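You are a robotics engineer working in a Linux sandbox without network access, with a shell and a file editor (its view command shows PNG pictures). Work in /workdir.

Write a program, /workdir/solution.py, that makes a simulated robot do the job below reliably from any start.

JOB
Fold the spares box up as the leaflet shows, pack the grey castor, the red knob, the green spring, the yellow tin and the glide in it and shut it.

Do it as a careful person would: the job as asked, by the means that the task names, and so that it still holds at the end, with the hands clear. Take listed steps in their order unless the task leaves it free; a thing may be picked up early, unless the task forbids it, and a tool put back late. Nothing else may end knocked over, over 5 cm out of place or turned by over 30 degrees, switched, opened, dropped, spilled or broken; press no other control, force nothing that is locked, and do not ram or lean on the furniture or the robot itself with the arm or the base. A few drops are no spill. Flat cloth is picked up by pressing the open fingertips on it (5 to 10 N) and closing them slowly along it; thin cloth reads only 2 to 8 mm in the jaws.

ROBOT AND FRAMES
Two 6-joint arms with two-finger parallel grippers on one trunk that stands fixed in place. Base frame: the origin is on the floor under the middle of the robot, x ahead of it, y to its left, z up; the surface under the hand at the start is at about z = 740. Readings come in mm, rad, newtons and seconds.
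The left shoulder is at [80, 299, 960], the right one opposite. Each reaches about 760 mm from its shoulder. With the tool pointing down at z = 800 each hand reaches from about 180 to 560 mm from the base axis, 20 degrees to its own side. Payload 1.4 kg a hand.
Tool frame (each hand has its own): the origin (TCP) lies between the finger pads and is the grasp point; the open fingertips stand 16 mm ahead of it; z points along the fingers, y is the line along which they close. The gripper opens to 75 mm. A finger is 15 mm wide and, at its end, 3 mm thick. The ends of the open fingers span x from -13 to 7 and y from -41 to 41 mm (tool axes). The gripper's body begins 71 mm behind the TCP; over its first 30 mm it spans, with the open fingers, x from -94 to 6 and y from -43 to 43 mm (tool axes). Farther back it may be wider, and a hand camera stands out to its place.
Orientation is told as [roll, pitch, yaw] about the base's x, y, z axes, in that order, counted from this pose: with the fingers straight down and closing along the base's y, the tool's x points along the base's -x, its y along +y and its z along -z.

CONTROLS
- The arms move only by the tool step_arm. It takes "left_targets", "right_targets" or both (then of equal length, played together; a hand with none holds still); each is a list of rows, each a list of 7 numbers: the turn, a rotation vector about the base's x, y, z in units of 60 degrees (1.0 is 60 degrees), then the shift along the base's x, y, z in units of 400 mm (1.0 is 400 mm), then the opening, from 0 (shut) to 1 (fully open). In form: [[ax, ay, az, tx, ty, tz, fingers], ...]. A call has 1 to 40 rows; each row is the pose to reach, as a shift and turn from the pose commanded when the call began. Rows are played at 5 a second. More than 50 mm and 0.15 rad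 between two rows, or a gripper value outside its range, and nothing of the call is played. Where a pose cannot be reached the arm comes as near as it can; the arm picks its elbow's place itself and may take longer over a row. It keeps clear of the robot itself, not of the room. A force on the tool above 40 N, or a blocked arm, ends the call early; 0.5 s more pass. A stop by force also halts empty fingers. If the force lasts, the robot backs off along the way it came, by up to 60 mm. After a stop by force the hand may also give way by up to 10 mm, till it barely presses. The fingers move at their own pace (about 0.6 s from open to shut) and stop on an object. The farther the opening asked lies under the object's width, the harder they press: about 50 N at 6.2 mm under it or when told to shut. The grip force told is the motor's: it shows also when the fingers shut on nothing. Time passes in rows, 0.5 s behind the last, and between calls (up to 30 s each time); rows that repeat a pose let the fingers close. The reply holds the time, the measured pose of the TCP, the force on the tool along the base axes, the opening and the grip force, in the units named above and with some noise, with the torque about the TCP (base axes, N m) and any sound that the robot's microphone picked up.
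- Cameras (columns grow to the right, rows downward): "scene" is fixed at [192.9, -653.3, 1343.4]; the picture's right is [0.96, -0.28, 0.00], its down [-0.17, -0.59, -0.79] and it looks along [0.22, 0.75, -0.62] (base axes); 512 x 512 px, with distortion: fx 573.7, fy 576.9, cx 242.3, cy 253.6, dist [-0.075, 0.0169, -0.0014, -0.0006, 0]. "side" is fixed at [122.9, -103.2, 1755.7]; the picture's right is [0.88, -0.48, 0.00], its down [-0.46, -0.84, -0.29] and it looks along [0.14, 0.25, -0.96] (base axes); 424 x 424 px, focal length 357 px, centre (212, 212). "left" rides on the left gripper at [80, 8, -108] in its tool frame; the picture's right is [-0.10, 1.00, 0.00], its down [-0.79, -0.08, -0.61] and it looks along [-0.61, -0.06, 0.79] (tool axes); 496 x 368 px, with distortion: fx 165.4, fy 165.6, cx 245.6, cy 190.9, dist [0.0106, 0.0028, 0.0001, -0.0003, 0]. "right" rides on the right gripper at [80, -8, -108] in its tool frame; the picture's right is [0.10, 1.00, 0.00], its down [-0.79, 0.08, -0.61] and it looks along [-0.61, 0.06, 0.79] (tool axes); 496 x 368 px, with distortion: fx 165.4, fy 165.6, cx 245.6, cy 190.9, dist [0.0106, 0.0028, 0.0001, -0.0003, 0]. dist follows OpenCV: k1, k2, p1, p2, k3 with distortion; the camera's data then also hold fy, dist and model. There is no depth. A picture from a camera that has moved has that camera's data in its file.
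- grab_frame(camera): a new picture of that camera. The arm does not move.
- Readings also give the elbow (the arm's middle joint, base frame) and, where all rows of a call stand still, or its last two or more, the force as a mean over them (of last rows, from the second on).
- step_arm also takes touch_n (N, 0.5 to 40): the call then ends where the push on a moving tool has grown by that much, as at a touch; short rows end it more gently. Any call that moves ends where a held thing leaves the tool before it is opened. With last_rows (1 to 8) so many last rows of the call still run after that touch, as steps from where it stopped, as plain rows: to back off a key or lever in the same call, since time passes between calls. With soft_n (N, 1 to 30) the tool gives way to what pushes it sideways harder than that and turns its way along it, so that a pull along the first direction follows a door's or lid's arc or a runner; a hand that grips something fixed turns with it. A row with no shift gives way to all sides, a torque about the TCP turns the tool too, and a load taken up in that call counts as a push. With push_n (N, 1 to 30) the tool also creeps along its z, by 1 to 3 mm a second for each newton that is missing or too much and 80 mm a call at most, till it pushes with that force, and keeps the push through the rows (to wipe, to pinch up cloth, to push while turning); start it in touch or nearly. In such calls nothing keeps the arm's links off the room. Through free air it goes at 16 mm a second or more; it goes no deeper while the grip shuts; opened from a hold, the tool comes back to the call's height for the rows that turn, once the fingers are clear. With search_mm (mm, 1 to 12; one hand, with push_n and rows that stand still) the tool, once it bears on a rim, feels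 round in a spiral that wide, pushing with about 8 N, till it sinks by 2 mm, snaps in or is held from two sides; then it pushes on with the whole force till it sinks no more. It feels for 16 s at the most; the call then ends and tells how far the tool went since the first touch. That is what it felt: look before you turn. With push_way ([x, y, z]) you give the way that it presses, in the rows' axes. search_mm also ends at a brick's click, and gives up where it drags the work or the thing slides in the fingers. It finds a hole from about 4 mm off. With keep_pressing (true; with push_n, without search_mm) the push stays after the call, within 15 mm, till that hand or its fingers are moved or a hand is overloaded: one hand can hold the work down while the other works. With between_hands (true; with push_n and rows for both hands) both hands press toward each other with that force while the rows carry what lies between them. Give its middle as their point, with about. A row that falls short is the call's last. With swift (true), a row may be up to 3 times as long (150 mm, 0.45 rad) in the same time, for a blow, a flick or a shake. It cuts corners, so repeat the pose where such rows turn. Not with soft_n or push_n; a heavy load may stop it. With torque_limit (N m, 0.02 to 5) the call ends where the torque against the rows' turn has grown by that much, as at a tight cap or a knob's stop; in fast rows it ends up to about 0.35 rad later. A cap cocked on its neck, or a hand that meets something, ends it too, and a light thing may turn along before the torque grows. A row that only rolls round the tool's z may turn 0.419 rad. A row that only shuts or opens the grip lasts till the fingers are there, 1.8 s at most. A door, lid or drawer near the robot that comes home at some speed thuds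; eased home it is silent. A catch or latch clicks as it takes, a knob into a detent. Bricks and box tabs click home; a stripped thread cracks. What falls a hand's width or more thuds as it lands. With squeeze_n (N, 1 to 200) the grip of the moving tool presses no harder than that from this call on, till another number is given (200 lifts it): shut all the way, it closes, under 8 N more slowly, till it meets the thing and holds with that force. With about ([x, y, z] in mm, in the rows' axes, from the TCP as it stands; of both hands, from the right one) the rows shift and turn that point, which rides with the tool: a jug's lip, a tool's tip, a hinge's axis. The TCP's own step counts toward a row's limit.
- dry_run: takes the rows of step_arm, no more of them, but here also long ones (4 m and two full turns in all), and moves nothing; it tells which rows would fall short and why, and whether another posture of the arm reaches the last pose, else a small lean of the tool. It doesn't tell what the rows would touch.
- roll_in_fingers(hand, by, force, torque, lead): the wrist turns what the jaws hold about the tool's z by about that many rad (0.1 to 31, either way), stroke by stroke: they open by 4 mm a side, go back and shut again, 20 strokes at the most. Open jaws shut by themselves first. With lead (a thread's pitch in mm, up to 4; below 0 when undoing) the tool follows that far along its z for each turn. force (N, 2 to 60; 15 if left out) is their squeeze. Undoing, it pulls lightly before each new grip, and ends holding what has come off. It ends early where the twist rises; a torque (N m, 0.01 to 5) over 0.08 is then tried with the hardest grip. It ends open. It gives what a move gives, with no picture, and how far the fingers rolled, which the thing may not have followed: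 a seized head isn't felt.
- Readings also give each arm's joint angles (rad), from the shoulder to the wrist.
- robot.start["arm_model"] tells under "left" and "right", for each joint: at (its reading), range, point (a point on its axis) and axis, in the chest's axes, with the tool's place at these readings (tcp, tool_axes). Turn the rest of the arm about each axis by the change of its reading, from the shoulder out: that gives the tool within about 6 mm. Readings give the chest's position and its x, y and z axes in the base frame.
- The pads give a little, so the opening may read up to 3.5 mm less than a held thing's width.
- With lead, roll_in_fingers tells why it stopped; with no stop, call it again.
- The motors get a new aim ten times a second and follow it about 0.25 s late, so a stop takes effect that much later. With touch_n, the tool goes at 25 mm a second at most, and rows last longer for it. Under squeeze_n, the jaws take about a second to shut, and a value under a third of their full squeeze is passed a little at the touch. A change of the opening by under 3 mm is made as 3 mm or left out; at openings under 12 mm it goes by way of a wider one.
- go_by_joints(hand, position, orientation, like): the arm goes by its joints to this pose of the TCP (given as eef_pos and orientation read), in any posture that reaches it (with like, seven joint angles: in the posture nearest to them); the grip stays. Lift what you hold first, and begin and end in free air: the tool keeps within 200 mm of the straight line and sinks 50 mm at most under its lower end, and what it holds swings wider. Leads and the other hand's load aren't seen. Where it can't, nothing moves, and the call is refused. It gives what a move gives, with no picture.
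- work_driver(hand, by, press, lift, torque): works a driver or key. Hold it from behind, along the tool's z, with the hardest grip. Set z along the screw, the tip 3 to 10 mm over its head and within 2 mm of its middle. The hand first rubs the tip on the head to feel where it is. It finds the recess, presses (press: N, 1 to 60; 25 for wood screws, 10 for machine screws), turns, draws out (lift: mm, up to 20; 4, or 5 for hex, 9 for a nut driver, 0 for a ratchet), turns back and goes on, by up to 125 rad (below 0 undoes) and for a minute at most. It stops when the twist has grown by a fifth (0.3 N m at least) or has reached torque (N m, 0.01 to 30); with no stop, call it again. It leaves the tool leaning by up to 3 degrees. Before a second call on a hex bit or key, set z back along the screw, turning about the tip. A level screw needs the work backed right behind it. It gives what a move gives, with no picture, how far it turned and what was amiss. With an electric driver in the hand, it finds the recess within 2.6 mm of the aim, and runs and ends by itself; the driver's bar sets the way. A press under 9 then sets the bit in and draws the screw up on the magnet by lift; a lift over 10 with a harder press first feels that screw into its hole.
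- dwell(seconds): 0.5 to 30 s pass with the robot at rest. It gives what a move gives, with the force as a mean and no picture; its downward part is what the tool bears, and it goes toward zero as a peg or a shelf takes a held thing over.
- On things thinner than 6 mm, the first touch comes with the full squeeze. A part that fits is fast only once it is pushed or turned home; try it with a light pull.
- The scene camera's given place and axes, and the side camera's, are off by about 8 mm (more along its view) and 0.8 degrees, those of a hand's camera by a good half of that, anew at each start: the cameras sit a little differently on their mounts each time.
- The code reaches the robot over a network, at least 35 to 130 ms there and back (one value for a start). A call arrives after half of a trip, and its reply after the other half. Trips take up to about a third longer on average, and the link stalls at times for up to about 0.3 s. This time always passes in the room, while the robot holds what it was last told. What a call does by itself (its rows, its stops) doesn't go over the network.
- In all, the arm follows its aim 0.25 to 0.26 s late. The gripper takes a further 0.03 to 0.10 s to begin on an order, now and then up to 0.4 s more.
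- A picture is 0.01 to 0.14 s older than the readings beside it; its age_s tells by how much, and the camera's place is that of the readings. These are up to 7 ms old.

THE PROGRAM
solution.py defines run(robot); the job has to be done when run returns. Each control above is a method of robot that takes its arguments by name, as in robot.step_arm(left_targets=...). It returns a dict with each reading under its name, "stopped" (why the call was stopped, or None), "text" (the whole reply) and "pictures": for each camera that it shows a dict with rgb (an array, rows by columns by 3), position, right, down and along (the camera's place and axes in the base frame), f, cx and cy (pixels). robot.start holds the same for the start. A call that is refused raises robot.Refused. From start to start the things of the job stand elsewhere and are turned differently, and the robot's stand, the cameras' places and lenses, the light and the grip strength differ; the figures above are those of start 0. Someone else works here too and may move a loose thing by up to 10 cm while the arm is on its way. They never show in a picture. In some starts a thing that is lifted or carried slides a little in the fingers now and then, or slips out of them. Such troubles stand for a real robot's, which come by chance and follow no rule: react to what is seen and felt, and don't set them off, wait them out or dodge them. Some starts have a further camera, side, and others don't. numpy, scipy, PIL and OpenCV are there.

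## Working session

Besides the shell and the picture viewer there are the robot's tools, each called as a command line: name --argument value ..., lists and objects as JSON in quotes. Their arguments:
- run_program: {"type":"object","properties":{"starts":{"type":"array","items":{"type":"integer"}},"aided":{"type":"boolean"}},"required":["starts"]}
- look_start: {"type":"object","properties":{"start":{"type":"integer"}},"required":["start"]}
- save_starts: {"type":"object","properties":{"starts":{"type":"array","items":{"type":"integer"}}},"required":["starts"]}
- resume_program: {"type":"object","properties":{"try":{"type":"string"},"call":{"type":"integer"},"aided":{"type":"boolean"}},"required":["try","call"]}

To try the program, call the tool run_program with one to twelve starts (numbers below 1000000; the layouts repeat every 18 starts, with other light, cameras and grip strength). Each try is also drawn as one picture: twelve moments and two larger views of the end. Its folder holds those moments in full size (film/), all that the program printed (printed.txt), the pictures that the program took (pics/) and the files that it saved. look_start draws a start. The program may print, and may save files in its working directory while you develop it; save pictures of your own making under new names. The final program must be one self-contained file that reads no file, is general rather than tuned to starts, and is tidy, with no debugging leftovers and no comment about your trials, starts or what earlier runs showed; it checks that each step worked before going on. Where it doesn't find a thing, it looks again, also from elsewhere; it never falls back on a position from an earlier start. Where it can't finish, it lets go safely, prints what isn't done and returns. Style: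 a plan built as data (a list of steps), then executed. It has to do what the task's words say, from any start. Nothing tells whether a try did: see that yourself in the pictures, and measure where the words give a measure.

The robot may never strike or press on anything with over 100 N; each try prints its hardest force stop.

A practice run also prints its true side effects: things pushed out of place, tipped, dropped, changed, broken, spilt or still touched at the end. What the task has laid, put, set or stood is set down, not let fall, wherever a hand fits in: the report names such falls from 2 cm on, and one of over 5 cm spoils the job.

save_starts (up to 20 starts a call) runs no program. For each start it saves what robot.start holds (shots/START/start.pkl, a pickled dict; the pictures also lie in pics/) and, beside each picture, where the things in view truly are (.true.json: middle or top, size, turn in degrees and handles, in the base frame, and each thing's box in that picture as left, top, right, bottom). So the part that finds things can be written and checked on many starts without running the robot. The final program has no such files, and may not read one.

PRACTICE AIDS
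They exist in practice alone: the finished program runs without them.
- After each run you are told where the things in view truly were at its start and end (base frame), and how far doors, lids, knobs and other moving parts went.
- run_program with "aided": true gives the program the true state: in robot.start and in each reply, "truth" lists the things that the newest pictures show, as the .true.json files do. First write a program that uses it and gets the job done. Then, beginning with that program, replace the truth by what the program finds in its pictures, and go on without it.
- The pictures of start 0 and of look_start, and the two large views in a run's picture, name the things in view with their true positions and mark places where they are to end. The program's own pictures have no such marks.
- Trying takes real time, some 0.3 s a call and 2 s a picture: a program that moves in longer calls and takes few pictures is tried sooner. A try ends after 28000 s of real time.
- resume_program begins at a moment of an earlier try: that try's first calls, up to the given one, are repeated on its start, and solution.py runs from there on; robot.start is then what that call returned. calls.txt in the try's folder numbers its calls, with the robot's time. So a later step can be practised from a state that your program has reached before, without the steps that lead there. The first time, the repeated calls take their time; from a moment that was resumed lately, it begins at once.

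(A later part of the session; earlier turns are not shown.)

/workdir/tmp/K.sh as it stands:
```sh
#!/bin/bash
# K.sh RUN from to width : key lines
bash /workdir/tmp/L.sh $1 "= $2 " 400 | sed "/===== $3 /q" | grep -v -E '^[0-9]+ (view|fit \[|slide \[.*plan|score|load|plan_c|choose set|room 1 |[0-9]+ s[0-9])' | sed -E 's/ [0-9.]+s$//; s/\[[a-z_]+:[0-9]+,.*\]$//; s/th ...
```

```bash
cd /workdir; cat src/e_find.py; cat dev/harness.py; cat tmp/L.sh
```

```text
from d_plan import *
# ---------------------------------------------------------------- finding things on the table

CELL = 2.0
TABLE_TOP = np.stack(np.meshgrid(np.arange(80, 860, CELL), np.arange(-640, 640, CELL), indexing='ij'), -1)
PAD = np.array([-1, 0, 7.0])
TABLE_GREY, CARD_BROWN = (1, 1, 1), (1.2, 0.98, 0.74)
LEAFLET_HALF, LEAFLET_LEAN = 210, rad(30)
LEAFLET = np.array([[-np.cos(LEAFLET_LEAN), 0, np.sin(LEAFLET_LEAN), 0], [1, 0, 0, 200], [0, 0, 1, 270],
                    [0, 1, 0, LEAFLET_HALF], [0, -1, 0, LEAFLET_HALF]])


def square(half, cell):
    return np.stack(np.meshgrid(*[np.arange(-(half // cell), half // cell + 1) * cell] * 2, indexing='ij'), -1)


def plan_view(lens, places, height):
    """The picture as it falls on these places of a level plane over the table, and how well each is seen."""
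    points = apply(inverse(lens.pose), vec(places[..., 0], places[..., 1], TABLE + height))
    return sample(lens.image, lens.pixels(points)), lens.shows(points, 2) * (300 / np.linalg.norm(points, axis=-1)) ** 6


def overview(lenses, height):
    """The table from above, put together from several pictures, and where it was seen."""
    views = [plan_view(lens, TABLE_TOP, height) for lens in lenses]
    total = sum(weight for _, weight in views)
    return np.float32(sum(rgb * weight[..., None] for rgb, weight in views) / (total[..., None] + 1e-12)), total > 0


def paint(canvas, cell, points, eye, height, colour):
    """Fill the outline of a convex body as it falls, seen from `eye`, on a plan view centred on the origin."""
    fallen = eye + (points - eye) * (eye[2] - height) / np.maximum(eye[2] - points[:, 2:], 20)
    cv2.fillConvexPoly(canvas, cv2.convexHull(np.int32(8 * (fallen[:, 1::-1] / cell + len(canvas) // 2))), colour, shift=3)


def best_match(pairs, turns):
    """Where, and how turned, patterns gather most from their views of the table: the share and (x, y, turn)."""
    best = -np.inf, None
    for angle in turns:
        score = 0
        for evidence, pattern in pairs:
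            M = cv2.getRotationMatrix2D((len(pattern) // 2,) * 2, np.degrees(angle), 1)
            score += cv2.filter2D(np.float32(evidence[::2, ::2]), -1, cv2.warpAffine(pattern, M, pattern.shape),
                                  borderType=cv2.BORDER_CONSTANT) / abs(pattern).sum() / len(pairs)
        if score.max() > best[0]:
            best = score.max(), np.r_[TABLE_TOP[::2, ::2].reshape(-1, 2)[score.argmax()], angle]
    return best


def card_evidence(rgb, seen):
    return np.clip((0.12 - abs(warmth(rgb) - 0.25)) / 0.04, -1, 1) * (seen > 0)


def card_mask(eye, folds, cell):
    """Where the card falls on the table, seen from a point in the box frame."""
    card = np.zeros((2 * int(380 // cell) + 1,) * 2, np.float32)
    for name, frame in panel_frames(folds).items():
        paint(card, cell, apply(frame, vec(*PANELS[name].corners.T, 0)), eye, 2, 1)
    return card


def card_pattern(eye, folds):
    """The card (1) and the table round it (-1)."""
    card = card_mask(eye, folds, 2 * CELL)
    return 2 * card - cv2.dilate(card, np.ones((15, 15)))


def find_leaflet(lenses):
    """The pose of the middle of the leaflet's foot, a bright edge of known length, or None."""
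    rgb, seen = overview(lenses, 0)
    light = cv2.blur(rgb[..., 1] + rgb[..., 2] / 2, (3, 3))
    step = np.roll(light, -2, 0) / (np.roll(light, 2, 0) + 1)
    evidence = np.clip((step - 1.15) / 0.2, 0, 1) * np.roll(seen & (warmth(rgb) < 0.14), 3, 0)
    x, y = np.moveaxis(abs(square(LEAFLET_HALF + 60, 2 * CELL)), -1, 0)
    share, found = best_match([(evidence, np.float32((x < 1) * np.where(y < LEAFLET_HALF, 1, -1)))], rad(np.arange(-40, 41)))
    return flat_pose(*found) if share > 0.4 else None


def rings(*sizes):
    """Points of level circles, each given by its radius and height."""
    angles = rad(np.arange(0, 360, 18))
    return np.vstack([vec(r * np.cos(angles), r * np.sin(angles), z) for r, z in sizes])


def rod(radius, start, stop, y, z):
    return rings((radius, start), (radius, stop))[:, ::-1] + [0, y, z]


def tones(rgb):
    """Brightness and two hues, on scales where shade only adds a constant."""
    r, g, b = np.moveaxis(np.log(rgb + 0.06), -1, 0)
    return np.float32(np.stack([(r + g + b) / 3, 1.5 * (r - g), g - b], -1))


def detail(view):
    """The fine pattern of a view in tones, with the hues stressed."""
    return (view - cv2.blur(view, (13, 13))) * np.float32([1, 3, 3])


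@dataclass
class Spare:
    """A part to be packed: its coloured convex pieces, painted in this order, and where it lies."""
    pieces: list
    balls: list               # (x, y, radius) of upright cylinders that hold it
    grip_height: float
    width: float
    period: float = 0.0       # the turn in degrees after which it looks the same; 0 if it is round
    grips: tuple = ()         # the hand's yaws on it that give a good hold, if it is not round
    pose: np.ndarray = None
    relayed: bool = False     # whether it was brought nearer for packing

    def __post_init__(self):
        self.grips = (*self.grips, *np.add(self.grips, 180))
        self.balls = np.array(self.balls, float)
        self.top = max(points[:, 2].max() for points, _ in self.pieces)

    def grasp(self, yaw, lean):
        return place(spin(2, rad(yaw)) @ hand(0, lean), self.grip_height * UP, PAD)

    def distance(self, points):
        x, y, z = beyond(points, moved(np.eye(3, 4), self.pose))
        beside = np.min([np.sqrt((x - a) ** 2 + (y - b) ** 2) - radius for a, b, radius in self.balls], 0)
        return np.sqrt(np.maximum(beside, 0) ** 2 + np.maximum(z - self.top, 0) ** 2)

    def match(self, lens, near, reach, floor=0.0, cell=1.25):
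        """How well, and at which pose, the part fits a picture within `reach` of a place."""
        places = near + square(reach + 55, cell)
        rgb, seen = plan_view(lens, places, floor + 20)
        if not seen.any():
            return 0.0, None
        ground = np.median(rgb[seen > 0], 0)
        view = tones(np.where(seen[..., None] > 0, rgb, ground) / ground[1])
        eye, fits = lens.pose[:3, 3] - [*near, TABLE + floor], []
        for yaw in rad(np.arange(0, self.period, 10) if self.period else [0]):
            canvas = np.zeros(square(55, cell).shape[:2] + (3,), np.float32)
            for points, colour in self.pieces:
                paint(canvas, cell, points @ spin(2, yaw).T, eye, 20, colour)
            body = canvas[..., 0] > 0
            canvas[~body] = CARD_BROWN if floor else TABLE_GREY
            mask = cv2.dilate(np.uint8(body), cv2.getStructuringElement(cv2.MORPH_ELLIPSE, (int(16 / cell) | 1,) * 2))
            model, n = cv2.blur(tones(canvas), (3, 3)), len(canvas)
            score = cv2.matchTemplate(view, model, cv2.TM_CCOEFF_NORMED, mask=mask)
            score[~(abs(score) <= 1)] = 0
            i, j = np.unravel_index(score.argmax(), score.shape)
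            fine = cv2.matchTemplate(detail(view[i:i + n, j:j + n]), detail(model), cv2.TM_CCOEFF_NORMED).item()
            fits.append((score[i, j] + 2 * fine, score[i, j], shift(0, 0, floor) @ flat_pose(*places[i + n // 2, j + n // 2], yaw)))
        return max(fits, key=lambda fit: fit[0])[1:]


def make_spares():
    dark, metal, hood = (0.36, 0.36, 0.38), (1.15, 1.1, 0.95), rings((22.5, 8), (22.5, 25))
    castor = [(rings((20.5, 0), (20.5, 15)), (0.85, 0.85, 0.88)), (rings((17, 15), (17, 25)), (0.15, 0.15, 0.16)),
              (hood[hood[:, 0] > -3], (0.28, 0.28, 0.29)), (rod(6.5, 0, 25, 14, 23), (0.28, 0.28, 0.29)),
              (rod(4, 32, 46, 14, 23), (1.6, 1.55, 1.4)), (rings((19.7, 27), (19.7, 38)), (1.25, 1.25, 1.3)),
              (rings((14.6, 38)), (0.28, 0.28, 0.29))]
    return {'grey castor': Spare(castor, [(0, 1, 22), (24, 15.5, 8), (43, 15.5, 7)], 18, 44, 360, (-20, 0, 20, 40, 60)),
            'red knob': Spare([(rings((21.5, 0), (21.5, 32)), (1.4, 0.38, 0.33))], [(0, 0, 22)], 16, 43),
            'green spring': Spare([(rod(13.5, -18, 18, 0, 13.5), (0.3, 0.66, 0.34))], [(-7, 0, 16), (7, 0, 16)], 13, 27, 180, (-20, 0, 20)),
            'yellow tin': Spare([(rings((23.5, 0), (23.5, 22)), (1.45, 1.1, 0.3))], [(0, 0, 24)], 12, 47),
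            'glide': Spare([(rings((21, 0), (21, 6), (8, 17)), dark), (rings((5, 18), (5, 40)), metal)], [(0, 0, 21)], 30, 10)}


def blobs(lenses, count=14):
    """The places on the table that stand out most, in colour or darkness, from all that lies round them."""
    rgb, seen = overview(lenses, 20)
    view = tones(rgb / np.median(rgb[seen]))
    middle = cv2.blur(view, (13, 13))
    around = [np.roll(middle, np.int32(np.round(22 * vec(np.cos(a), np.sin(a), 0)[:2])), (0, 1)) for a in rad(np.arange(0, 360, 30))]
    contrast = np.percentile(np.linalg.norm(middle - around, axis=-1), 20, axis=0) * cv2.erode(np.uint8(seen), np.ones((15, 15)))
    peaks = contrast * (contrast == cv2.dilate(contrast, np.ones((21, 21))))
    return TABLE_TOP.reshape(-1, 2)[np.argsort(-peaks.ravel())[:count]]


def best_lens(lenses, near):
    return max(lenses, key=lambda lens: np.percentile(plan_view(lens, near + square(35, 7), 20)[1], 5))


class Finder(Hands):
    """Looking at the table."""

    FIRST_VIEWS = [((295, 300, 930), 0, 0), ((400, 200, 1020), -10, 14), ((380, 170, 960), -65, 0)]
    MORE_VIEWS = [((430, 370, 990), 0, 20), ((270, 430, 930), 45, 0), ((310, 130, 960), -20, 0)]
    CLOSE_VIEWS = [((350, 150, 880), 0, 0), ((320, 170, 840), -50, 0), ((340, 180, 825), 10, 20)]

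    def views(self, views):
        """Pictures by both hands; a view is the left fingertips' place, yaw and lean, mirrored for the right."""
        lenses = []
        for point, yaw, lean in views:
            goals = {arm: place(hand(yaw * arm.side, lean), np.multiply(point, [1, arm.side, 1])) for arm in self.arms}
            ready = [arm for arm in self.arms if self.margins(self.shapes(arm, arm.joints(goals[arm]), OPEN)).min() > 0.8]
            for arm in 2 * sorted(ready, key=lambda arm: arm.side * arm.plan[1, 3]):
                if gap(arm.plan, goals[arm])[0] > 15 or arm.opening < OPEN:
                    self.travel(arm, goals[arm], OPEN).wait(2)
                    self.play()
            lenses += map(self.picture, ready)
        return lenses

    def place_leaflet(self):
        """Find the leaflet in the first pictures, with the cameras as they are now calibrated."""
        for lens in self.first_lenses:
            lens.pose = self.belief.camera(lens, self.belief.x)
        leaflet = find_leaflet(self.first_lenses)
        self.obstacles = [] if leaflet is None else [moved(LEAFLET, leaflet)]

    def find_blank(self, lenses):
        flat = card_pattern(1e4 * UP, {})
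        share, found = best_match([(card_evidence(*overview(lenses, 2)), flat)], rad(np.arange(-180, 180, 4)))
        self.belief.expect(Belief.PLACE, found, [15, 15, 0.06])
        self.belief.expect_folds(dict.fromkeys(CREASES, 0), 0.3)
        return share > 0.35 and self.fit(lenses)

    def find_spares(self, lenses, names):
        """Give each of these spares the place where it fits best; returns those that were not found."""
        fits = []
        for near in blobs(lenses):
            if all(solid_distance(vec(*near, TABLE + 10), planes) > 0 for planes in self.obstacles):
                lens, floor = best_lens(lenses, near), 2 * HALF * self.on_card(near)
                fits += [(*spare.match(lens, near, 16, floor), name) for name, spare in self.spares.items()]
        found = {}
        for score, pose, name in sorted(fits, key=lambda fit: -fit[0]):
            if score > 0.6 and name not in found and all(gap(pose, other)[0] > 25 for other in found.values()):
                found[name] = pose
        for name in set(names) & set(found):
            self.spares[name].pose = found[name]
        return [name for name in names if name not in found]

    def on_card(self, point):
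        local = apply(inverse(self.belief.box()), vec(*point, TABLE))
        return any(card_distance(local, name, frame) < 2 and frame[2, 2] > 0.9
                   for name, frame in panel_frames(self.belief.folds()).items())

    def survey(self):
        """Find the blank, the leaflet and the spares, and calibrate both arms on the blank's outline."""
        self.spares, self.obstacles, lenses = make_spares(), [], self.views(self.FIRST_VIEWS)
        if not self.find_blank(lenses):
            lenses += self.views(self.MORE_VIEWS)
            if not self.find_blank(lenses):
                raise Trouble('the blank was not found')
        outline = apply(self.belief.box(), edge_points(panel_frames({})))
        self.first_edge, self.middle = outline[:, 0].min(), outline[:, 1].mean()
        self.first_lenses = lenses
        self.place_leaflet()
        for lens in self.views(self.CLOSE_VIEWS):
            self.fit([lens])
        self.place_leaflet()
        self.seek(list(self.spares), lenses)

    def seek(self, names, lenses):
        if self.find_spares(lenses, names):
            more = self.views(self.MORE_VIEWS)
            self.fit(more)
            if missing := self.find_spares(lenses + more, names):
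                raise Trouble('not found: ' + ', '.join(missing))

    def likeliest(self, lenses, guesses):
        """Of these guesses at some creases and the present belief, the one that best explains where card is seen."""
        box, places, folds = self.belief.box(), square(380, CELL), self.belief.folds()
        places = apply(box, vec(places[..., 0], places[..., 1], 0))[..., :2]
        guesses = [{name: folds[name] for name in guesses[0]}, *guesses]
        scores = 15.0 * (np.arange(len(guesses)) == 0)
        for lens in lenses:
            evidence = card_evidence(*plan_view(lens, places, 2))
            eye = apply(inverse(box), lens.pose[:3, 3])
            scores += [np.sum(evidence * card_mask(eye, folds | guess, CELL)) for guess in guesses]
        return guesses[scores.argmax()]

    def telling_views(self, arm, creases):
        """Poses of a hand, first those from which the card's outline tells most about these creases."""
        box, folds = self.belief.box(), self.belief.folds()
        x, y, z, yaw = grid(range(-160, 161, 80), range(-160, 321, 80), (120, 190), range(-135, 181, 45)).T
        poses = box @ place(hand(yaw), vec(x, y, z))
        poses = poses[(joint_room(arm.joints(poses)) > 0.15) & (poses[:, 1, 3] * arm.side > -120)]
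        poses = poses[self.clearances(arm, arm.joints(poses), 0).min(1) > 2.5]
        frames, lens, worth = panel_frames(folds), self.sights[arm], []
        points = np.array([edge_points(panel_frames(folds | bent)) for bent in ({}, *[{c: folds[c] + 1} for c in creases])])
        for pose in poses:
            V = inverse(pose @ MOUNT[arm.name]) @ box
            index, pixels, normals = silhouette(lens, {name: V @ T for name, T in frames.items()}, 3)
            motion = np.sum((lens.pixels(apply(V, points[1:, index])) - pixels) * normals, -1)
            worth.append(np.log(len(index) + 1) + np.sum(np.log(abs(motion).sum(1) + 0.5) / np.arange(1, len(creases) + 1)))
        return poses[np.argsort(worth)[::-1]]

    def view_box(self, creases):
        """A telling picture by each hand, while the other keeps out of the way."""
        lenses = []
        for arm in sorted(self.arms, key=lambda arm: arm.side * arm.plan[1, 3]):
            self.park(self.other(arm))
            for pose in self.telling_views(arm, creases)[:1]:
                self.travel(arm, pose, 0).wait(2)
                self.play()
                lenses.append(self.picture(arm))
        return lenses

    def inspect(self, doubts=()):
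        """Look at the box with both hands: where it lies now, and which guess of each list of doubts holds."""
        prior = self.belief
        for least in (0.6, 0.45):
            lenses = self.view_box([name for guesses in doubts for name in guesses[0]]) if least > 0.5 else self.views(self.FIRST_VIEWS)
            fits = []
            for lost in (False, True):
                self.belief = copy.deepcopy(prior)
                if lost:
                    self.find_box(lenses)
                for guesses in doubts * min(len(doubts), 2):
                    self.belief.expect_folds(self.likeliest(lenses, guesses), 4)
                fits.append(self.belief.fitted(lenses))
                if fits[-1][0] > 0.75:
                    break
            self.belief = prior
            if self.adopt(lenses, *max(fits, key=lambda fit: fit[0]), least):
                return
        raise Trouble('the box does not look as it should')

    def find_box(self, lenses):
        for spread in (40, 8):
            to_box = inverse(self.belief.box())
            pairs = [(card_evidence(*plan_view(lens, TABLE_TOP, 2)),
                      card_pattern(apply(to_box, lens.pose[:3, 3]), self.belief.folds())) for lens in lenses]
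            _, found = best_match(pairs, self.belief.x[2] + rad(np.linspace(-spread, spread, 17)))
            self.belief.expect(Belief.PLACE, found, [7, 7, 0.04])
import sys; sys.path.insert(0,'/workdir/src')
import pickle,glob,time,os,traceback
from h_job import *
np.set_printoptions(precision=1,suppress=True,linewidth=160)
def draw(lens,frames,scale=2):
    im=cv2.resize(np.clip(lens.image[...,::-1],0,255).astype('u1'),None,fx=scale,fy=scale,interpolation=cv2.INTER_CUBIC)
    P=edge_points(frames);P=P[P[:,2]>20];P=P[cast(frames,P/P[:,2:])>P[:,2]-1]
    for u in (lens.pixels(P) if len(P) else []): cv2.circle(im,tuple(np.clip(np.round((u+.5)*scale-.5),-9999,9999).astype(int)),1,(255,0,0),-1)
    return im
SHORT=lambda k:k[11:].replace('left ','L').replace('right ','R').replace(' wall','').replace('wall ','').replace('lid ','').replace('front ear','fe').replace('back ear','be')
I=lambda v:np.round(v).astype(int)
yaw_of=lambda T:np.degrees(np.arctan2(T[1,0],T[0,0]))
class DevMixin:
    calls=0;truth={};verbose=True;now=0;echo=False;quiet=False;watch=None;seen={}
    def log(s,*a):
        if s.quiet: return
        t=' '.join(map(str,(s.calls,*a)))
        if s.echo: print(t)
        if s.echo!='only':
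            with open('log.txt','a') as f: f.write(t+'\n')
    def call(s,control,**kw):
        r=getattr(s.robot,control)(**kw);s.calls+=1
        if 'truth' in r and control=='grab_frame':
            s.truth=dict(s.truth,**{t['name']:t for t in r['truth']})
        if control!='grab_frame':
            s.truth={}
            extra=[l for l in r['text'].split('\n') if l and not l.startswith(('time_s','left_','right_','chest','left joints allow','right joints allow','stops so far'))]
            if extra or r['stopped']: s.log('!!',str(r['stopped'])[:90],*([str(extra)[:230]] if not r['stopped'] else [(a,I(r[a+'_force']),np.round(r[a+'_joint angles'],2).tolist()) for a in ('left','right') if a in r['stopped']]))
            s.now=r['time_s']
        return r
    def picture(s,arm):
        lens=super().picture(arm);lens.n=s.calls;return lens
    def adopt(s,lenses,share,belief,poses,least=0.45):
        x0=s.belief.x.copy();ok=super().adopt(lenses,share,belief,poses,least)
        for lens in lenses:
            V=inverse(lens.pose)@s.belief.box()
            cv2.imwrite(f'v{lens.n:03d}.jpg',draw(lens,{k:V@T for k,T in panel_frames(s.belief.folds()).items()}))
        s.log('  fit',ok,[l.n for l in lenses],'%.2f'%share,'d',(s.belief.x-x0)[:3]*[1,1,57.3]);return ok
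    def chosen(s,stroke,hold=None,arms=None):
        t=time.time();c,ch=s.choose(stroke,hold,arms)
        s.log('choose',stroke.moves.__qualname__.split('.')[1],round(c,2),*((ch[0].name,ch[1],ch[2]) if ch else ()),f'{time.time()-t:.1f}s')
        if ch is None: raise NoRoom('no room for the hands')
        return ch
    def plan_carry(s,name,*a):
        t=time.time();c=super().plan_carry(name,*a);s.log('plan_carry',name,c[0].name,c[1],len(c[2].options),f'{time.time()-t:.1f}s');return c
    def route(s,arm,goal,opening):
        t=time.time();r=super().route(arm,goal,opening);t=time.time()-t
        if t>2.5 or r is None or getattr(s,'routes',0): s.log('route',arm.name,r and [(len(l),*I(chain(arm.side,l[-1])[2][:3,3]).tolist()) for l in r],f'{t:.1f}s')
        return r
    def drive(s,*a,**k):
        n=s.calls;r=super().drive(*a,**k);s.log('  drive',round(a[3][0]),'->',round(r),'of',round(a[3][-1]),s.calls-n,'calls');return r
    def telling_views(s,arm,creases):
        t=time.time();r=super().telling_views(arm,creases);T=inverse(s.belief.box())@r[0];s.log('  view',arm.name,len(r),I(T[:3,3]),round(yaw_of(T@rigid(DOWN))),f'{time.time()-t:.1f}s');return r
    def effort(s,strokes,goal,without=()):
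        c=super().effort(strokes,goal,without);s.efforts.append('%.0f,%.0f,%.0f:%.1f%s'%(*goal*[1,1,57.3],c,'*'*len(without)));return c
    def make_room(s,strokes,easy):
        s.efforts=[];t=time.time()
        try: super().make_room(strokes,easy)
        finally: s.log('room',len(s.efforts),*(s.efforts if len(s.efforts)<7 else s.efforts[:3]+s.efforts[-3:]),f'{time.time()-t:.0f}s')
    def pick(s,names,strokes,easy):
        s.efforts=[];t=time.time();n=super().pick(names,strokes,easy);s.log('pick',n,*s.efforts[:4],f'{time.time()-t:.0f}s');return n
    def shift_box(s,way):
        s.log('shift',*[I(w*[1,1,57.3]) for w in way]);super().shift_box(way)
    def slide(s,way):
        s.log('slide');super().slide(way)
    def set_aside(s,name,*a):
        s.log('aside',name);super().set_aside(name,*a)
    def sight(s,arm,name):
        match=Spare.match;sc=[]
        def spy(sp,lens,*a,**k):
            r=match(sp,lens,*a,**k);sc.append('%.2f'%r[0]);cv2.imwrite(f's{lens.n:03d}.jpg',np.clip(lens.image[...,::-1],0,255).astype('u1'));return r
        Spare.match=spy
        try: d=super().sight(arm,name)
        finally: Spare.match=match;s.log('  score',*sc)
        s.log('  sight',name,'%.1f'%d,s.spare_error(name));return d
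    def spare_error(s,name):
        t=s.truth.get(name+' wheels' if 'castor' in name else name);b=s.truth.get('spares box');p=s.spares[name].pose
        if p is None: return 'none'
        o=f'{I(p[:2,3])}/{yaw_of(p):.0f}'
        if t: o+=f" true {I(t['centre'])}"
        if name in s.truth: o+=f"/{(s.truth[name]['yaw']+90):.0f} tilt {s.truth[name]['tilt']}"
        return o
    def inspect(s,guesses=()):
        try: return super().inspect(guesses)
        finally: s.log('B',s.believed());s.log('T',s.true('scene',*['side']*('side' in s.robot.start['pictures'])) if s.aided else '')
    def turn_ear(s,*a):
        super().turn_ear(*a);s.log('B',s.believed());s.log('T',s.true('scene',*['side']*('side' in s.robot.start['pictures']),'left','right') if s.aided else '')
    def check_load(s,arm,name):
        s.log('  load',arm.width);super().check_load(arm,name)
    @property
    def aided(s): return 'truth' in s.robot.start
    def true(s,*cams):
        for c in cams*s.aided: s.call('grab_frame',camera=c)
        T=dict(s.truth);b=T.get('spares box',{})
        for side in ('left','right'):
            e=T.get(f'spares box {side} front ear',T.get(f'spares box {side} back ear'))
            if b and e and f'spares box {side} side' not in T:
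                p=spin(2,-rad(b['yaw']))@(np.array(e['centre'])-b['centre'])
                if abs(e['now'])<5: T[f'spares box {side} side~']={'now':np.degrees(np.arctan2(p[2],abs(p[0])-96.6))}
        return ' '.join(map(str,[*I(b.get('centre',[0,0])[:2]),b.get('yaw'),*(['tilt',b['tilt']] if b.get('tilt') else []),*[f"{SHORT(k)}={t['now']:.0f}" for k,t in sorted(T.items()) if k.startswith('spares') and 'now' in t and abs(t['now'])>=.8]]))
    def believed(s):
        x=s.belief.x;return f'{x[0]:.0f} {x[1]:.0f} {np.degrees(x[2]):.1f} '+' '.join(sorted(f"{SHORT('spares box '+k)}={v:.0f}" for k,v in s.belief.folds().items() if abs(v)>1.8))
    def note(s,what,arm):
        B=s.belief.box()
        s.log(what,I(apply(inverse(B)@arm.pose(),arm.at)),'plan',I(apply(inverse(B)@arm.plan,arm.at)),'w%.1f'%arm.width,I(B[:3,:3].T@arm.push[:3]),'F',I(-B[:3,:3].T@arm.force),s.true(arm.name,'scene') if what[0]=='*' else s.true('scene') if what[0]=='#' else '')
    def save(s):
        d={k:v for k,v in s.__dict__.items() if k!='robot'};pickle.dump(d,open(f'state{s.calls}.pkl','wb'))
    @classmethod
    def resume(cls,robot,run,call):
        s=cls.__new__(cls);s.__dict__=pickle.load(open(glob.glob(f'/workdir/runs/{run}*/state{call}.pkl')[0],'rb'));s.robot=robot;return s
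    def work(s,first=None,last=99,tries=99,limit=999,stop=(0,1)):
        t0=time.time()
        for k in range(getattr(s,'step',0) if first is None else first,min(last+1,len(PLAN))):
            step=PLAN[k];s.step=k;s.save();s.log('=====',k,step.what,'t=%.0f'%s.now,'real=%.0f'%(time.time()-t0))
            for _ in range(min(tries,step.tries)):
                try:
                    if getattr(s,step.action.__name__)(*step.arguments): break
                except Exception as e:
                    s.log('TROUBLE' if isinstance(e,Trouble) else 'CRASH',str(e)[:70],[f'{x.name}:{x.lineno}' for x in traceback.extract_tb(e.__traceback__)][1:6])
                    try: s.recover()
                    except Exception as e: s.log('TROUBLE again',e,[f'{x.name}:{x.lineno}' for x in traceback.extract_tb(e.__traceback__)][1:6])
                if time.time()-t0>limit*60: break
            else:
                s.log('FAILED');print('failed at',k,step.what)
                if k in stop: break
            if time.time()-t0>limit*60: s.log('TIMEUP');print('time up at',k);break
            if k==0:
                for n in s.spares: s.log(n,s.spare_error(n))
        s.step=k+1;s.save();s.let_go();s.log('END','t=%.0f'%s.now,'real=%.0f'%(time.time()-t0),'cpu=%.0f'%time.process_time(),s.true('scene'))
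class Dev(DevMixin,Job): pass
class Fake:
    """offline robot: goes where it is told"""
    class Refused(Exception): pass
    def __init__(s):
        s.start={'pictures':pickle.load(open('/workdir/shots/0/start.pkl','rb'))['pictures']}
        for n,side in (('left',1),('right',-1)):
            s.start.update({n+'_orientation':[0,0,0],n+'_eef_pos':[300,320*side,946],n+'_force':[0,0,0],n+'_width':75})
class Trace:
    """plays a few moves at a time and logs both hands"""
    every=1;tracing=False;cam='scene'
    def follow(s,arm,moves,holder=None):
        if not s.tracing: return super().follow(arm,moves,holder)
        for k in range(0,len(moves),s.every):
            super().follow(arm,moves[k:k+s.every],holder);s.play(**getattr(s,'opts',{}))
            B=s.belief.box();tip=lambda a:apply(inverse(B)@a.pose(),a.at);bead=lambda a:apply(a.foot(a.calibration),arm_beads(a.side,a.bent_joints()+a.calibration[:6],a.width))
            m=moves[k:k+s.every][-1];o=s.other(arm)
            s.log([round(v) for v in m.folds.values()],I(tip(arm)),I(tip(arm)-apply(inverse(B)@arm.plan,arm.at)),'w%.0f'%arm.width,'F',I(-B[:3,:3].T@arm.force),I(B[:3,:3].T@arm.push[:3]),*(('H',I(tip(o)),I(-B[:3,:3].T@o.force),'g%.0f'%arm_gap(bead(arm),bead(o)[None])[0]) if o.push.any() else ()),s.true(s.cam if s.cam else arm.name).replace('.0',''))
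class TDev(Trace,Dev): pass
def brief(f):
    def g(robot):
        try: f(robot)
        except Exception as e:
            print('EXC',repr(e)[:200],[f'{x.name}:{x.lineno}' for x in traceback.extract_tb(e.__traceback__)][1:9])
    return g
#!/bin/bash
# L.sh RUN [from-pattern]
for d in /workdir/runs/$1*; do echo "## $(basename $d)"; sed -n "/${2:-= 1 }/,\$p" $d/log.txt | sed "s/'//g;s/  */ /g;s/\[ /[/g;s/\.\]/]/g;s/\. / /g;s/fit True/fit/;s/ d \[-\?0[.0-9]* -\?0[.0-9]* -\?0[.0-9]*\]//" | cut -c1-${3:-170}; done
```

```bash
cd /workdir; bash tmp/K.sh 068_start65 1 2 150 | head -120
```

```text
## 068_start65
36 ===== 1 fold the side walls up t=78
36 pick right side 340,62,-10:1.5
36 choose cracking 0.06 left [0 1 0 47] None
40 touch [80 0 6] plan [80 0 3] w74.8 [0 0 -8] F [1 0 -10] 
41 gripped [82 0 6] plan [80 0 3] w68.8 [-4 0 -19] F [-5 1 -21] 
49 B 341 63 -10.0 Rside=27
51 T 343 62 -10.0
51 pick right side 341,63,-10:1.4
51 choose folding_over 1.44 right [0 0 0 20] [5 0 45 20 -28]
54 hold [-2 1 8] plan [5 0 5] w0.0 [0 0 -11] F [3 -7 -20] 
66 *driven [120 0 31] plan [123 0 30] w0.0 [-6 0 3] F [-9 -3 1] 343 61 -10.0 Rside=72
66 drive 21 -> 69 of 69 9 calls
82 *driven [87 20 16] plan [76 11 20] w0.0 [-9 -1 -8] F [-5 2 -8] 343 61 -10.0 Rbe=-10 Rfe=-10 Rside=139
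82 drive 32 -> 134 of 153 16 calls
92 B 340 63 -10.1 Rside=81
94 T 343 61 -10.0 Rbe=-1 Rfe=-1 Rside=80
94 pick right side 340,63,-10:1.4
94 choose folding_over 1.4 right [0 0 0 20] [5 0 45 20 -28]
97 hold [-1 1 7] plan [5 0 5] w0.0 [0 0 -11] F [3 -6 -18] 
114 *driven [71 10 24] plan [69 7 22] w0.0 [-7 -1 -10] F [-3 4 -16] 344 60 -10.0 Rbe=-33 Rfe=-33 Rside=148
114 drive 81 -> 146 of 160 14 calls
124 B 340 61 -10.1 Rbe=-14 Rfe=-13 Rside=88
126 T 344 60 -10.0 Rbe=-13 Rfe=-13 Rside=87
126 aside red knob
129 sight red knob 1.2 [457 -139]/0 true [464 -136 756]/131 tilt 0
131 sight red knob 1.2 [457 -138]/0 true [464 -136 756]/131 tilt 0
132 down [150 -174 7] plan [149 -175 7] w74.8 [0 0 0] F [-1 0 -2] 
139 *set [275 -301 4] plan [277 -299 7] w42.2 [0 0 -2] F [-1 0 -4] 344 60 -10.0 Lside~=2 Rfe=-13
141 sight red knob 31.4 [558 -285]/0 true [564 -284 756]/60 tilt 0
141 aside glide
143 !! None ["left hand out of reach, approached as far as the arm can: row 7 (row 7: the arm would meet the robots body; short by 7.0 mm and 0.017 ra
144 !! None ["left hand out of reach, approached as far as the arm can: row 1 (row 1: the arm would meet the robots body; short by 32.0 mm and 0.052 r
145 !! None ["left hand out of reach, approached as far as the arm can: row 1 (row 1: the arm would meet the robots body; short by 32.0 mm and 0.052 r
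146 !! None ["left hand out of reach, approached as far as the arm can: row 1 (row 1: the arm would meet the robots body; short by 32.0 mm and 0.052 r
146 room 12 340,61,-10:inf 340,61,-10:inf* 405,-15,0:4.8*** 385,-15,0:9.4*** 405,-55,-7:3.9*** 385,25,0:9.3**
146 TROUBLE a move was cut short: out of reach 
147 !! None ["left hand out of reach, approached as far as the arm can: row 1 (row 1: the arm would meet the robots body; short by 3.0 mm and 0.0 rad)
161 B 340 61 -10.0 Rbe=-14 Rfe=-13 Rside=88
163 T 344 60 -10.0 Rbe=-13 Rfe=-13 Rside=87
163 aside glide
164 !! None ["left hand out of reach, approached as far as the arm can: row 20 (row 20: the arm would meet the robots body; short by 23.0 mm and 0.0 r
165 !! None ["left hand out of reach, approached as far as the arm can: row 1 (row 1: the arm would meet the robots body; short by 23.0 mm and 0.0 rad
166 !! None ["left hand out of reach, approached as far as the arm can: row 1 (row 1: the arm would meet the robots body; short by 23.0 mm and 0.0 rad
167 room 9 340,61,-10:inf 340,61,-10:inf* 405,-15,0:4.8** 405,25,-7:4.7* 405,25,7:3.3* 405,-55,0:4.8**
167 TROUBLE the glide is not where it was 
181 B 340 61 -10.0 Rbe=-14 Rfe=-13 Rside=88
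183 T 344 60 -10.0 Rbe=-13 Rfe=-13 Rside=87
195 aside glide
197 !! None ["left hand out of reach, approached as far as the arm can: row 16 (row 16: the arm would meet the robots body; short by 12.0 mm and 0.0 r
198 !! None ["left hand out of reach, approached as far as the arm can: row 1 (row 1: the arm would meet the robots body; short by 12.0 mm and 0.0 rad
199 !! None ["left hand out of reach, approached as far as the arm can: row 1 (row 1: the arm would meet the robots body; short by 12.0 mm and 0.0 rad
200 room 9 340,61,-10:inf 340,61,-10:inf* 405,-15,0:4.8** 405,25,-7:4.7* 405,25,7:3.4* 405,-55,0:4.8**
200 TROUBLE the glide is not where it was 
203 !! None ["left hand out of reach, approached as far as the arm can: row 1 (row 1: the arm would meet the robots body; short by 6.0 mm and 0.0 rad)
215 B 340 62 -9.9 Rbe=-14 Rfe=-13 Rside=88
217 T 344 60 -10.0 Rbe=-13 Rfe=-13 Rside=87
229 aside glide
231 !! None ["left hand out of reach, approached as far as the arm can: row 16 (row 16: the arm would meet the robots body; short by 12.0 mm and 0.0 r
232 !! None ["left hand out of reach, approached as far as the arm can: row 1 (row 1: the arm would meet the robots body; short by 12.0 mm and 0.0 rad
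233 !! None ["left hand out of reach, approached as far as the arm can: row 1 (row 1: the arm would meet the robots body; short by 12.0 mm and 0.0 rad
234 room 10 340,61,-10:inf 340,61,-10:inf* 405,-15,0:4.8** 405,25,7:3.4* 405,-55,0:4.8** 385,-15,0:9.6***
234 TROUBLE the glide is not where it was 
248 B 340 62 -9.9 Rbe=-14 Rfe=-13 Rside=88
250 T 344 60 -10.0 Rbe=-13 Rfe=-13 Rside=87
262 aside glide
264 !! None ["left hand out of reach, approached as far as the arm can: row 16 (row 16: the arm would meet the robots body; short by 12.0 mm and 0.0 r
265 !! None ["left hand out of reach, approached as far as the arm can: row 1 (row 1: the arm would meet the robots body; short by 12.0 mm and 0.0 rad
266 !! None ["left hand out of reach, approached as far as the arm can: row 1 (row 1: the arm would meet the robots body; short by 12.0 mm and 0.0 rad
267 room 10 340,61,-10:inf 340,61,-10:inf* 405,-15,0:4.8** 405,25,7:3.4* 405,-55,0:4.8** 385,-15,0:9.6***
267 TROUBLE the glide is not where it was 
270 !! None ["left hand out of reach, approached as far as the arm can: row 1 (row 1: the arm would meet the robots body; short by 5.0 mm and 0.0 rad)
281 B 340 61 -10.0 Rbe=-14 Rfe=-13 Rside=88
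283 T 344 60 -10.0
295 aside glide
297 !! None ["left hand out of reach, approached as far as the arm can: row 16 (row 16: the arm would meet the robots body; short by 12.0 mm and 0.0 r
298 !! None ["left hand out of reach, approached as far as the arm can: row 1 (row 1: the arm would meet the robots body; short by 12.0 mm and 0.0 rad
299 !! None ["left hand out of reach, approached as far as the arm can: row 1 (row 1: the arm would meet the robots body; short by 12.0 mm and 0.0 rad
300 room 10 340,61,-10:inf 340,61,-10:inf* 405,-15,0:4.8** 405,25,7:3.4* 405,-55,0:4.8** 385,-15,0:9.6***
300 TROUBLE the glide is not where it was 
313 B 341 61 -10.1 Rbe=-13 Rfe=-14 Rside=88
315 T 344 60 -10.0
327 aside glide
329 !! None ["left hand out of reach, approached as far as the arm can: row 16 (row 16: the arm would meet the robots body; short by 12.0 mm and 0.0 r
330 !! None ["left hand out of reach, approached as far as the arm can: row 1 (row 1: the arm would meet the robots body; short by 12.0 mm and 0.0 rad
331 !! None ["left hand out of reach, approached as far as the arm can: row 1 (row 1: the arm would meet the robots body; short by 12.0 mm and 0.0 rad
332 room 10 340,61,-10:inf 340,61,-10:inf* 405,-15,0:4.8** 405,25,7:3.4* 405,-55,0:4.8** 385,-15,0:9.6***
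332 TROUBLE the glide is not where it was 
345 B 340 61 -9.9 Rbe=-14 Rfe=-13 Rside=88
347 T 344 60 -10.0
359 aside glide
361 !! None ["left hand out of reach, approached as far as the arm can: row 15 (row 15: the arm would meet the robots body; short by 6.0 mm and 0.035 
362 !! None ["left hand out of reach, approached as far as the arm can: row 1 (row 1: the arm would meet the robots body; short by 12.0 mm and 0.07 ra
363 !! None ["left hand out of reach, approached as far as the arm can: row 1 (row 1: the arm would meet the robots body; short by 12.0 mm and 0.07 ra
364 !! None ["left hand out of reach, approached as far as the arm can: row 1 (row 1: the arm would meet the robots body; short by 12.0 mm and 0.07 ra
365 !! None ["left hand out of reach, approached as far as the arm can: row 1 (row 1: the arm would meet the robots body; short by 12.0 mm and 0.07 ra
365 room 10 340,61,-10:inf 340,61,-10:inf* 405,-15,0:4.8** 405,25,7:3.4* 405,-55,0:4.8** 385,-15,0:9.6***
365 TROUBLE a move was cut short: out of reach 
378 B 341 61 -10.0 Rbe=-14 Rfe=-14 Rside=88
380 T 344 60 -10.0
380 aside glide
383 !! None ["left hand out of reach, approached as far as the arm can: row 7 (row 7: the arm would meet the robots body; short by 5.0 mm and 0.0 rad)
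384 !! None ["left hand out of reach, approached as far as the arm can: row 1 (row 1: the arm would meet the robots body; short by 26.0 mm and 0.035 r
385 !! None ["left hand out of reach, approached as far as the arm can: row 1 (row 1: the arm would meet the robots body; short by 26.0 mm and 0.035 r
386 !! None ["left hand out of reach, approached as far as the arm can: row 1 (row 1: the arm would meet the robots body; short by 26.0 mm and 0.035 r
386 room 10 341,61,-10:inf 341,61,-10:inf* 405,-15,0:4.8** 405,25,7:3.4* 405,-55,0:4.8** 385,-15,0:9.6***
386 TROUBLE a move was cut short: out of reach 
399 B 340 62 -9.9 Rbe=-14 Rfe=-13 Rside=88
401 T 344 60 -10.0 Rfe=-13
401 FAILED
409 END t=1006
```

```bash
cd /workdir; sed -n '/===== 0/,/===== 1/p' runs/068_start65/log.txt | tail -8 | cut -c1-200; sed -n '/^141 aside/,/^147/p' runs/068_start65/log.txt | cut -c1-300; ls runs/068_start65 | head -30; sed -n '141,147p' runs/068_start65/calls.txt | cut -c1-400; grep -h "robot's body" runs/068*/log.txt | wc -l;  grep -c "robot's body" runs/06[5678]*/log.txt | grep -v ':0'
```

```text
24   fit True [24] 0.97 d [-0.2 -0.1  0. ]
36   fit True [27, 28, 31, 32, 35, 36] 0.93 d [ 0.6 -0.1  0.1]
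36 grey castor [204 374]/-150 true [ 227 -202  760]/5 tilt 90
36 red knob [ 458 -139]/0 true [ 464 -136  756]/131 tilt 0
36 green spring [ 337 -252]/60 true [ 344 -249  753]/245 tilt 90
36 yellow tin [312 449]/0 true [313 448 751]/77 tilt 0
36 glide [216 290]/0 true [220 286 760]/99 tilt 0
36 ===== 1 fold the side walls up t=78 real=159
141 aside glide
141 plan_carry glide left [0. 5.] 40 0.1s
143 !! None ["left hand out of reach, approached as far as the arm can: row 7 (row 7: the arm would meet the robot's body; short by 7.0 mm and 0.017 rad)"]
144 !! None ["left hand out of reach, approached as far as the arm can: row 1 (row 1: the arm would meet the robot's body; short by 32.0 mm and 0.052 rad)"]
145 !! None ["left hand out of reach, approached as far as the arm can: row 1 (row 1: the arm would meet the robot's body; short by 32.0 mm and 0.052 rad)"]
146 !! None ["left hand out of reach, approached as far as the arm can: row 1 (row 1: the arm would meet the robot's body; short by 32.0 mm and 0.052 rad)"]
146 room 12 340,61,-10:inf 340,61,-10:inf* 405,-15,0:4.8*** 385,-15,0:9.4*** 405,-55,-7:3.9*** 385,25,0:9.3** 70s
146 TROUBLE a move was cut short: out of reach ['stand_up:37', 'pick:61', 'pick:227', 'make_room:58', 'make_room:214']
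147 !! None ["left hand out of reach, approached as far as the arm can: row 1 (row 1: the arm would meet the robot's body; short by 3.0 mm and 0.0 rad)"]
calls.txt
film
film.png
log.txt
pics
printed.txt
s129.jpg
s131.jpg
s141.jpg
s167.jpg
s200.jpg
s234.jpg
s267.jpg
s300.jpg
s332.jpg
solution.py
state0.pkl
state36.pkl
state401.pkl
v003.jpg
v004.jpg
v007.jpg
v008.jpg
v011.jpg
v012.jpg
v015.jpg
v016.jpg
v019.jpg
v020.jpg
v023.jpg
141 317.7 s grab_frame
142 321.9 s step_arm
143 323.9 s step_arm
144 324.6 s step_arm
145 325.4 s step_arm
146 326.2 s step_arm
147 326.9 s step_arm
34
runs/067_start37/log.txt:1
runs/067_start52/log.txt:1
runs/068_start65/log.txt:34
```

```bash
cd /workdir; for s in 54 59 57; do bash tmp/K.sh 068_start$s 8 13 130 | grep -v -E 'sight|down \[|B [0-9]|T [0-9]' | head -60; done
```

```text
## 068_start54
653 ===== 8 pack the grey castor t=1452
653 aside grey castor
666 *set [79 -334 9] plan [81 -334 9] w45.0 [0 0 -2] F [-2 1 -4] 406 -13 -7.0 inner=89 Lwing=90 Lside=90 lid=9 flap=58 Rwing=90 Rs
681 *set [-36 20 11] plan [-33 22 12] w44.8 [0 0 -2] F [-1 0 -4] 406 -13 -7.0 back=40 front=90 inner=89 Lbe=88 Lside=90 Rbe=86 Rsi
682 ===== 9 pack the red knob t=1512
694 *set [-3 -29 8] plan [0 -28 10] w41.0 [0 0 -2] F [1 0 -4] 406 -13 -7.0 back=40 front=90 inner=89 Lbe=88 Lside=90 Rbe=86 Rside=
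695 ===== 10 pack the green spring t=1544
708 *set [52 -31 7] plan [57 -28 7] w27.2 [0 0 -2] F [0 -1 -4] 406 -13 -7.0 back=40 inner=89 Lbe=88 Lside=90 Rbe=86 Rwing=90 Rside
709 ===== 11 pack the yellow tin t=1577
717 route left [(4, 333, 398, 844), (9, 233, 258, 914), (12, 333, -3, 914), (6, 446, 11, 834)]
722 *set [33 37 5] plan [37 34 6] w45.8 [0 0 -2] F [3 -2 -3] 406 -13 -7.0 back=40 front=90 inner=89 Lbe=88 Lside=90 Rbe=86 Rside=9
723 ===== 12 pack the glide t=1609
725 TROUBLE the glide is not where it was 
754 TROUBLE the glide is not where it was 
783 TROUBLE the glide is not where it was 
812 TROUBLE the glide is not where it was 
841 TROUBLE the glide is not where it was 
870 TROUBLE the glide is not where it was 
899 TROUBLE the glide is not where it was 
925 FAILED
925 ===== 13 shut the lid t=2075
## 068_start59
575 ===== 8 pack the grey castor t=1223
575 aside grey castor
588 *set [135 -193 8] plan [139 -193 9] w45.2 [0 0 -2] F [1 1 -4] 401 -15 -7.0 inner=90 Lwing=92 Lside=90 lid=9 flap=58 Rbe=86 Rsi
603 *set [-36 18 10] plan [-33 22 12] w44.7 [0 0 -2] F [0 -1 -3] 401 -15 -7.0 back=40 front=90 inner=90 Lbe=88 Lside=90 Rbe=86 Rsi
604 ===== 9 pack the red knob t=1282
616 *set [-3 -29 8] plan [0 -28 10] w41.2 [0 0 -2] F [0 0 -3] 401 -15 -7.0 back=40 front=90 inner=90 Lbe=88 Lside=90 Rbe=86 Rside=
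617 ===== 10 pack the green spring t=1312
629 *set [53 -31 7] plan [57 -28 7] w27.3 [0 0 -2] F [0 1 -5] 401 -15 -7.0 back=40 inner=90 Lbe=88 Lside=90 Rbe=86 Rwing=87 Rside=
630 ===== 11 pack the yellow tin t=1338
630 aside yellow tin
633 TROUBLE the yellow tin is not where it was 
662 TROUBLE the yellow tin is not where it was 
691 TROUBLE the yellow tin is not where it was 
720 TROUBLE the yellow tin is not where it was 
749 TROUBLE the yellow tin is not where it was 
778 TROUBLE the yellow tin is not where it was 
807 TROUBLE the yellow tin is not where it was 
833 FAILED
833 ===== 12 pack the glide t=1815
840 !! stopped in row 5 (left hand): the held thing left the tool; 
848 *set [-57 -27 29] plan [-55 -29 24] w9.9 [0 0 -2] F [-1 0 -6] 401 -15 -7.0 back=40 front=90 inner=90 Lbe=88 Lfe=90 Lside=90 Rs
849 ===== 13 shut the lid t=1863
## 068_start57
575 ===== 8 pack the grey castor t=1250
577 fit False [577] 0.31
577 TROUBLE the grey castor is not where it was 
615 TROUBLE again not found: grey castor 
639 TROUBLE not found: grey castor 
677 TROUBLE again not found: grey castor 
701 TROUBLE not found: grey castor 
713 fit False [710, 713] 0.25
751 TROUBLE again not found: grey castor 
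775 TROUBLE not found: grey castor 
813 TROUBLE again not found: grey castor 
837 TROUBLE not found: grey castor 
875 TROUBLE again not found: grey castor 
899 TROUBLE not found: grey castor 
937 TROUBLE again not found: grey castor 
961 TROUBLE not found: grey castor 
999 TROUBLE again not found: grey castor 
999 FAILED
999 ===== 9 pack the red knob t=2410
1023 TROUBLE not found: grey castor 
1061 TROUBLE again not found: grey castor 
1061 TIMEUP
1069 END t=2605
```

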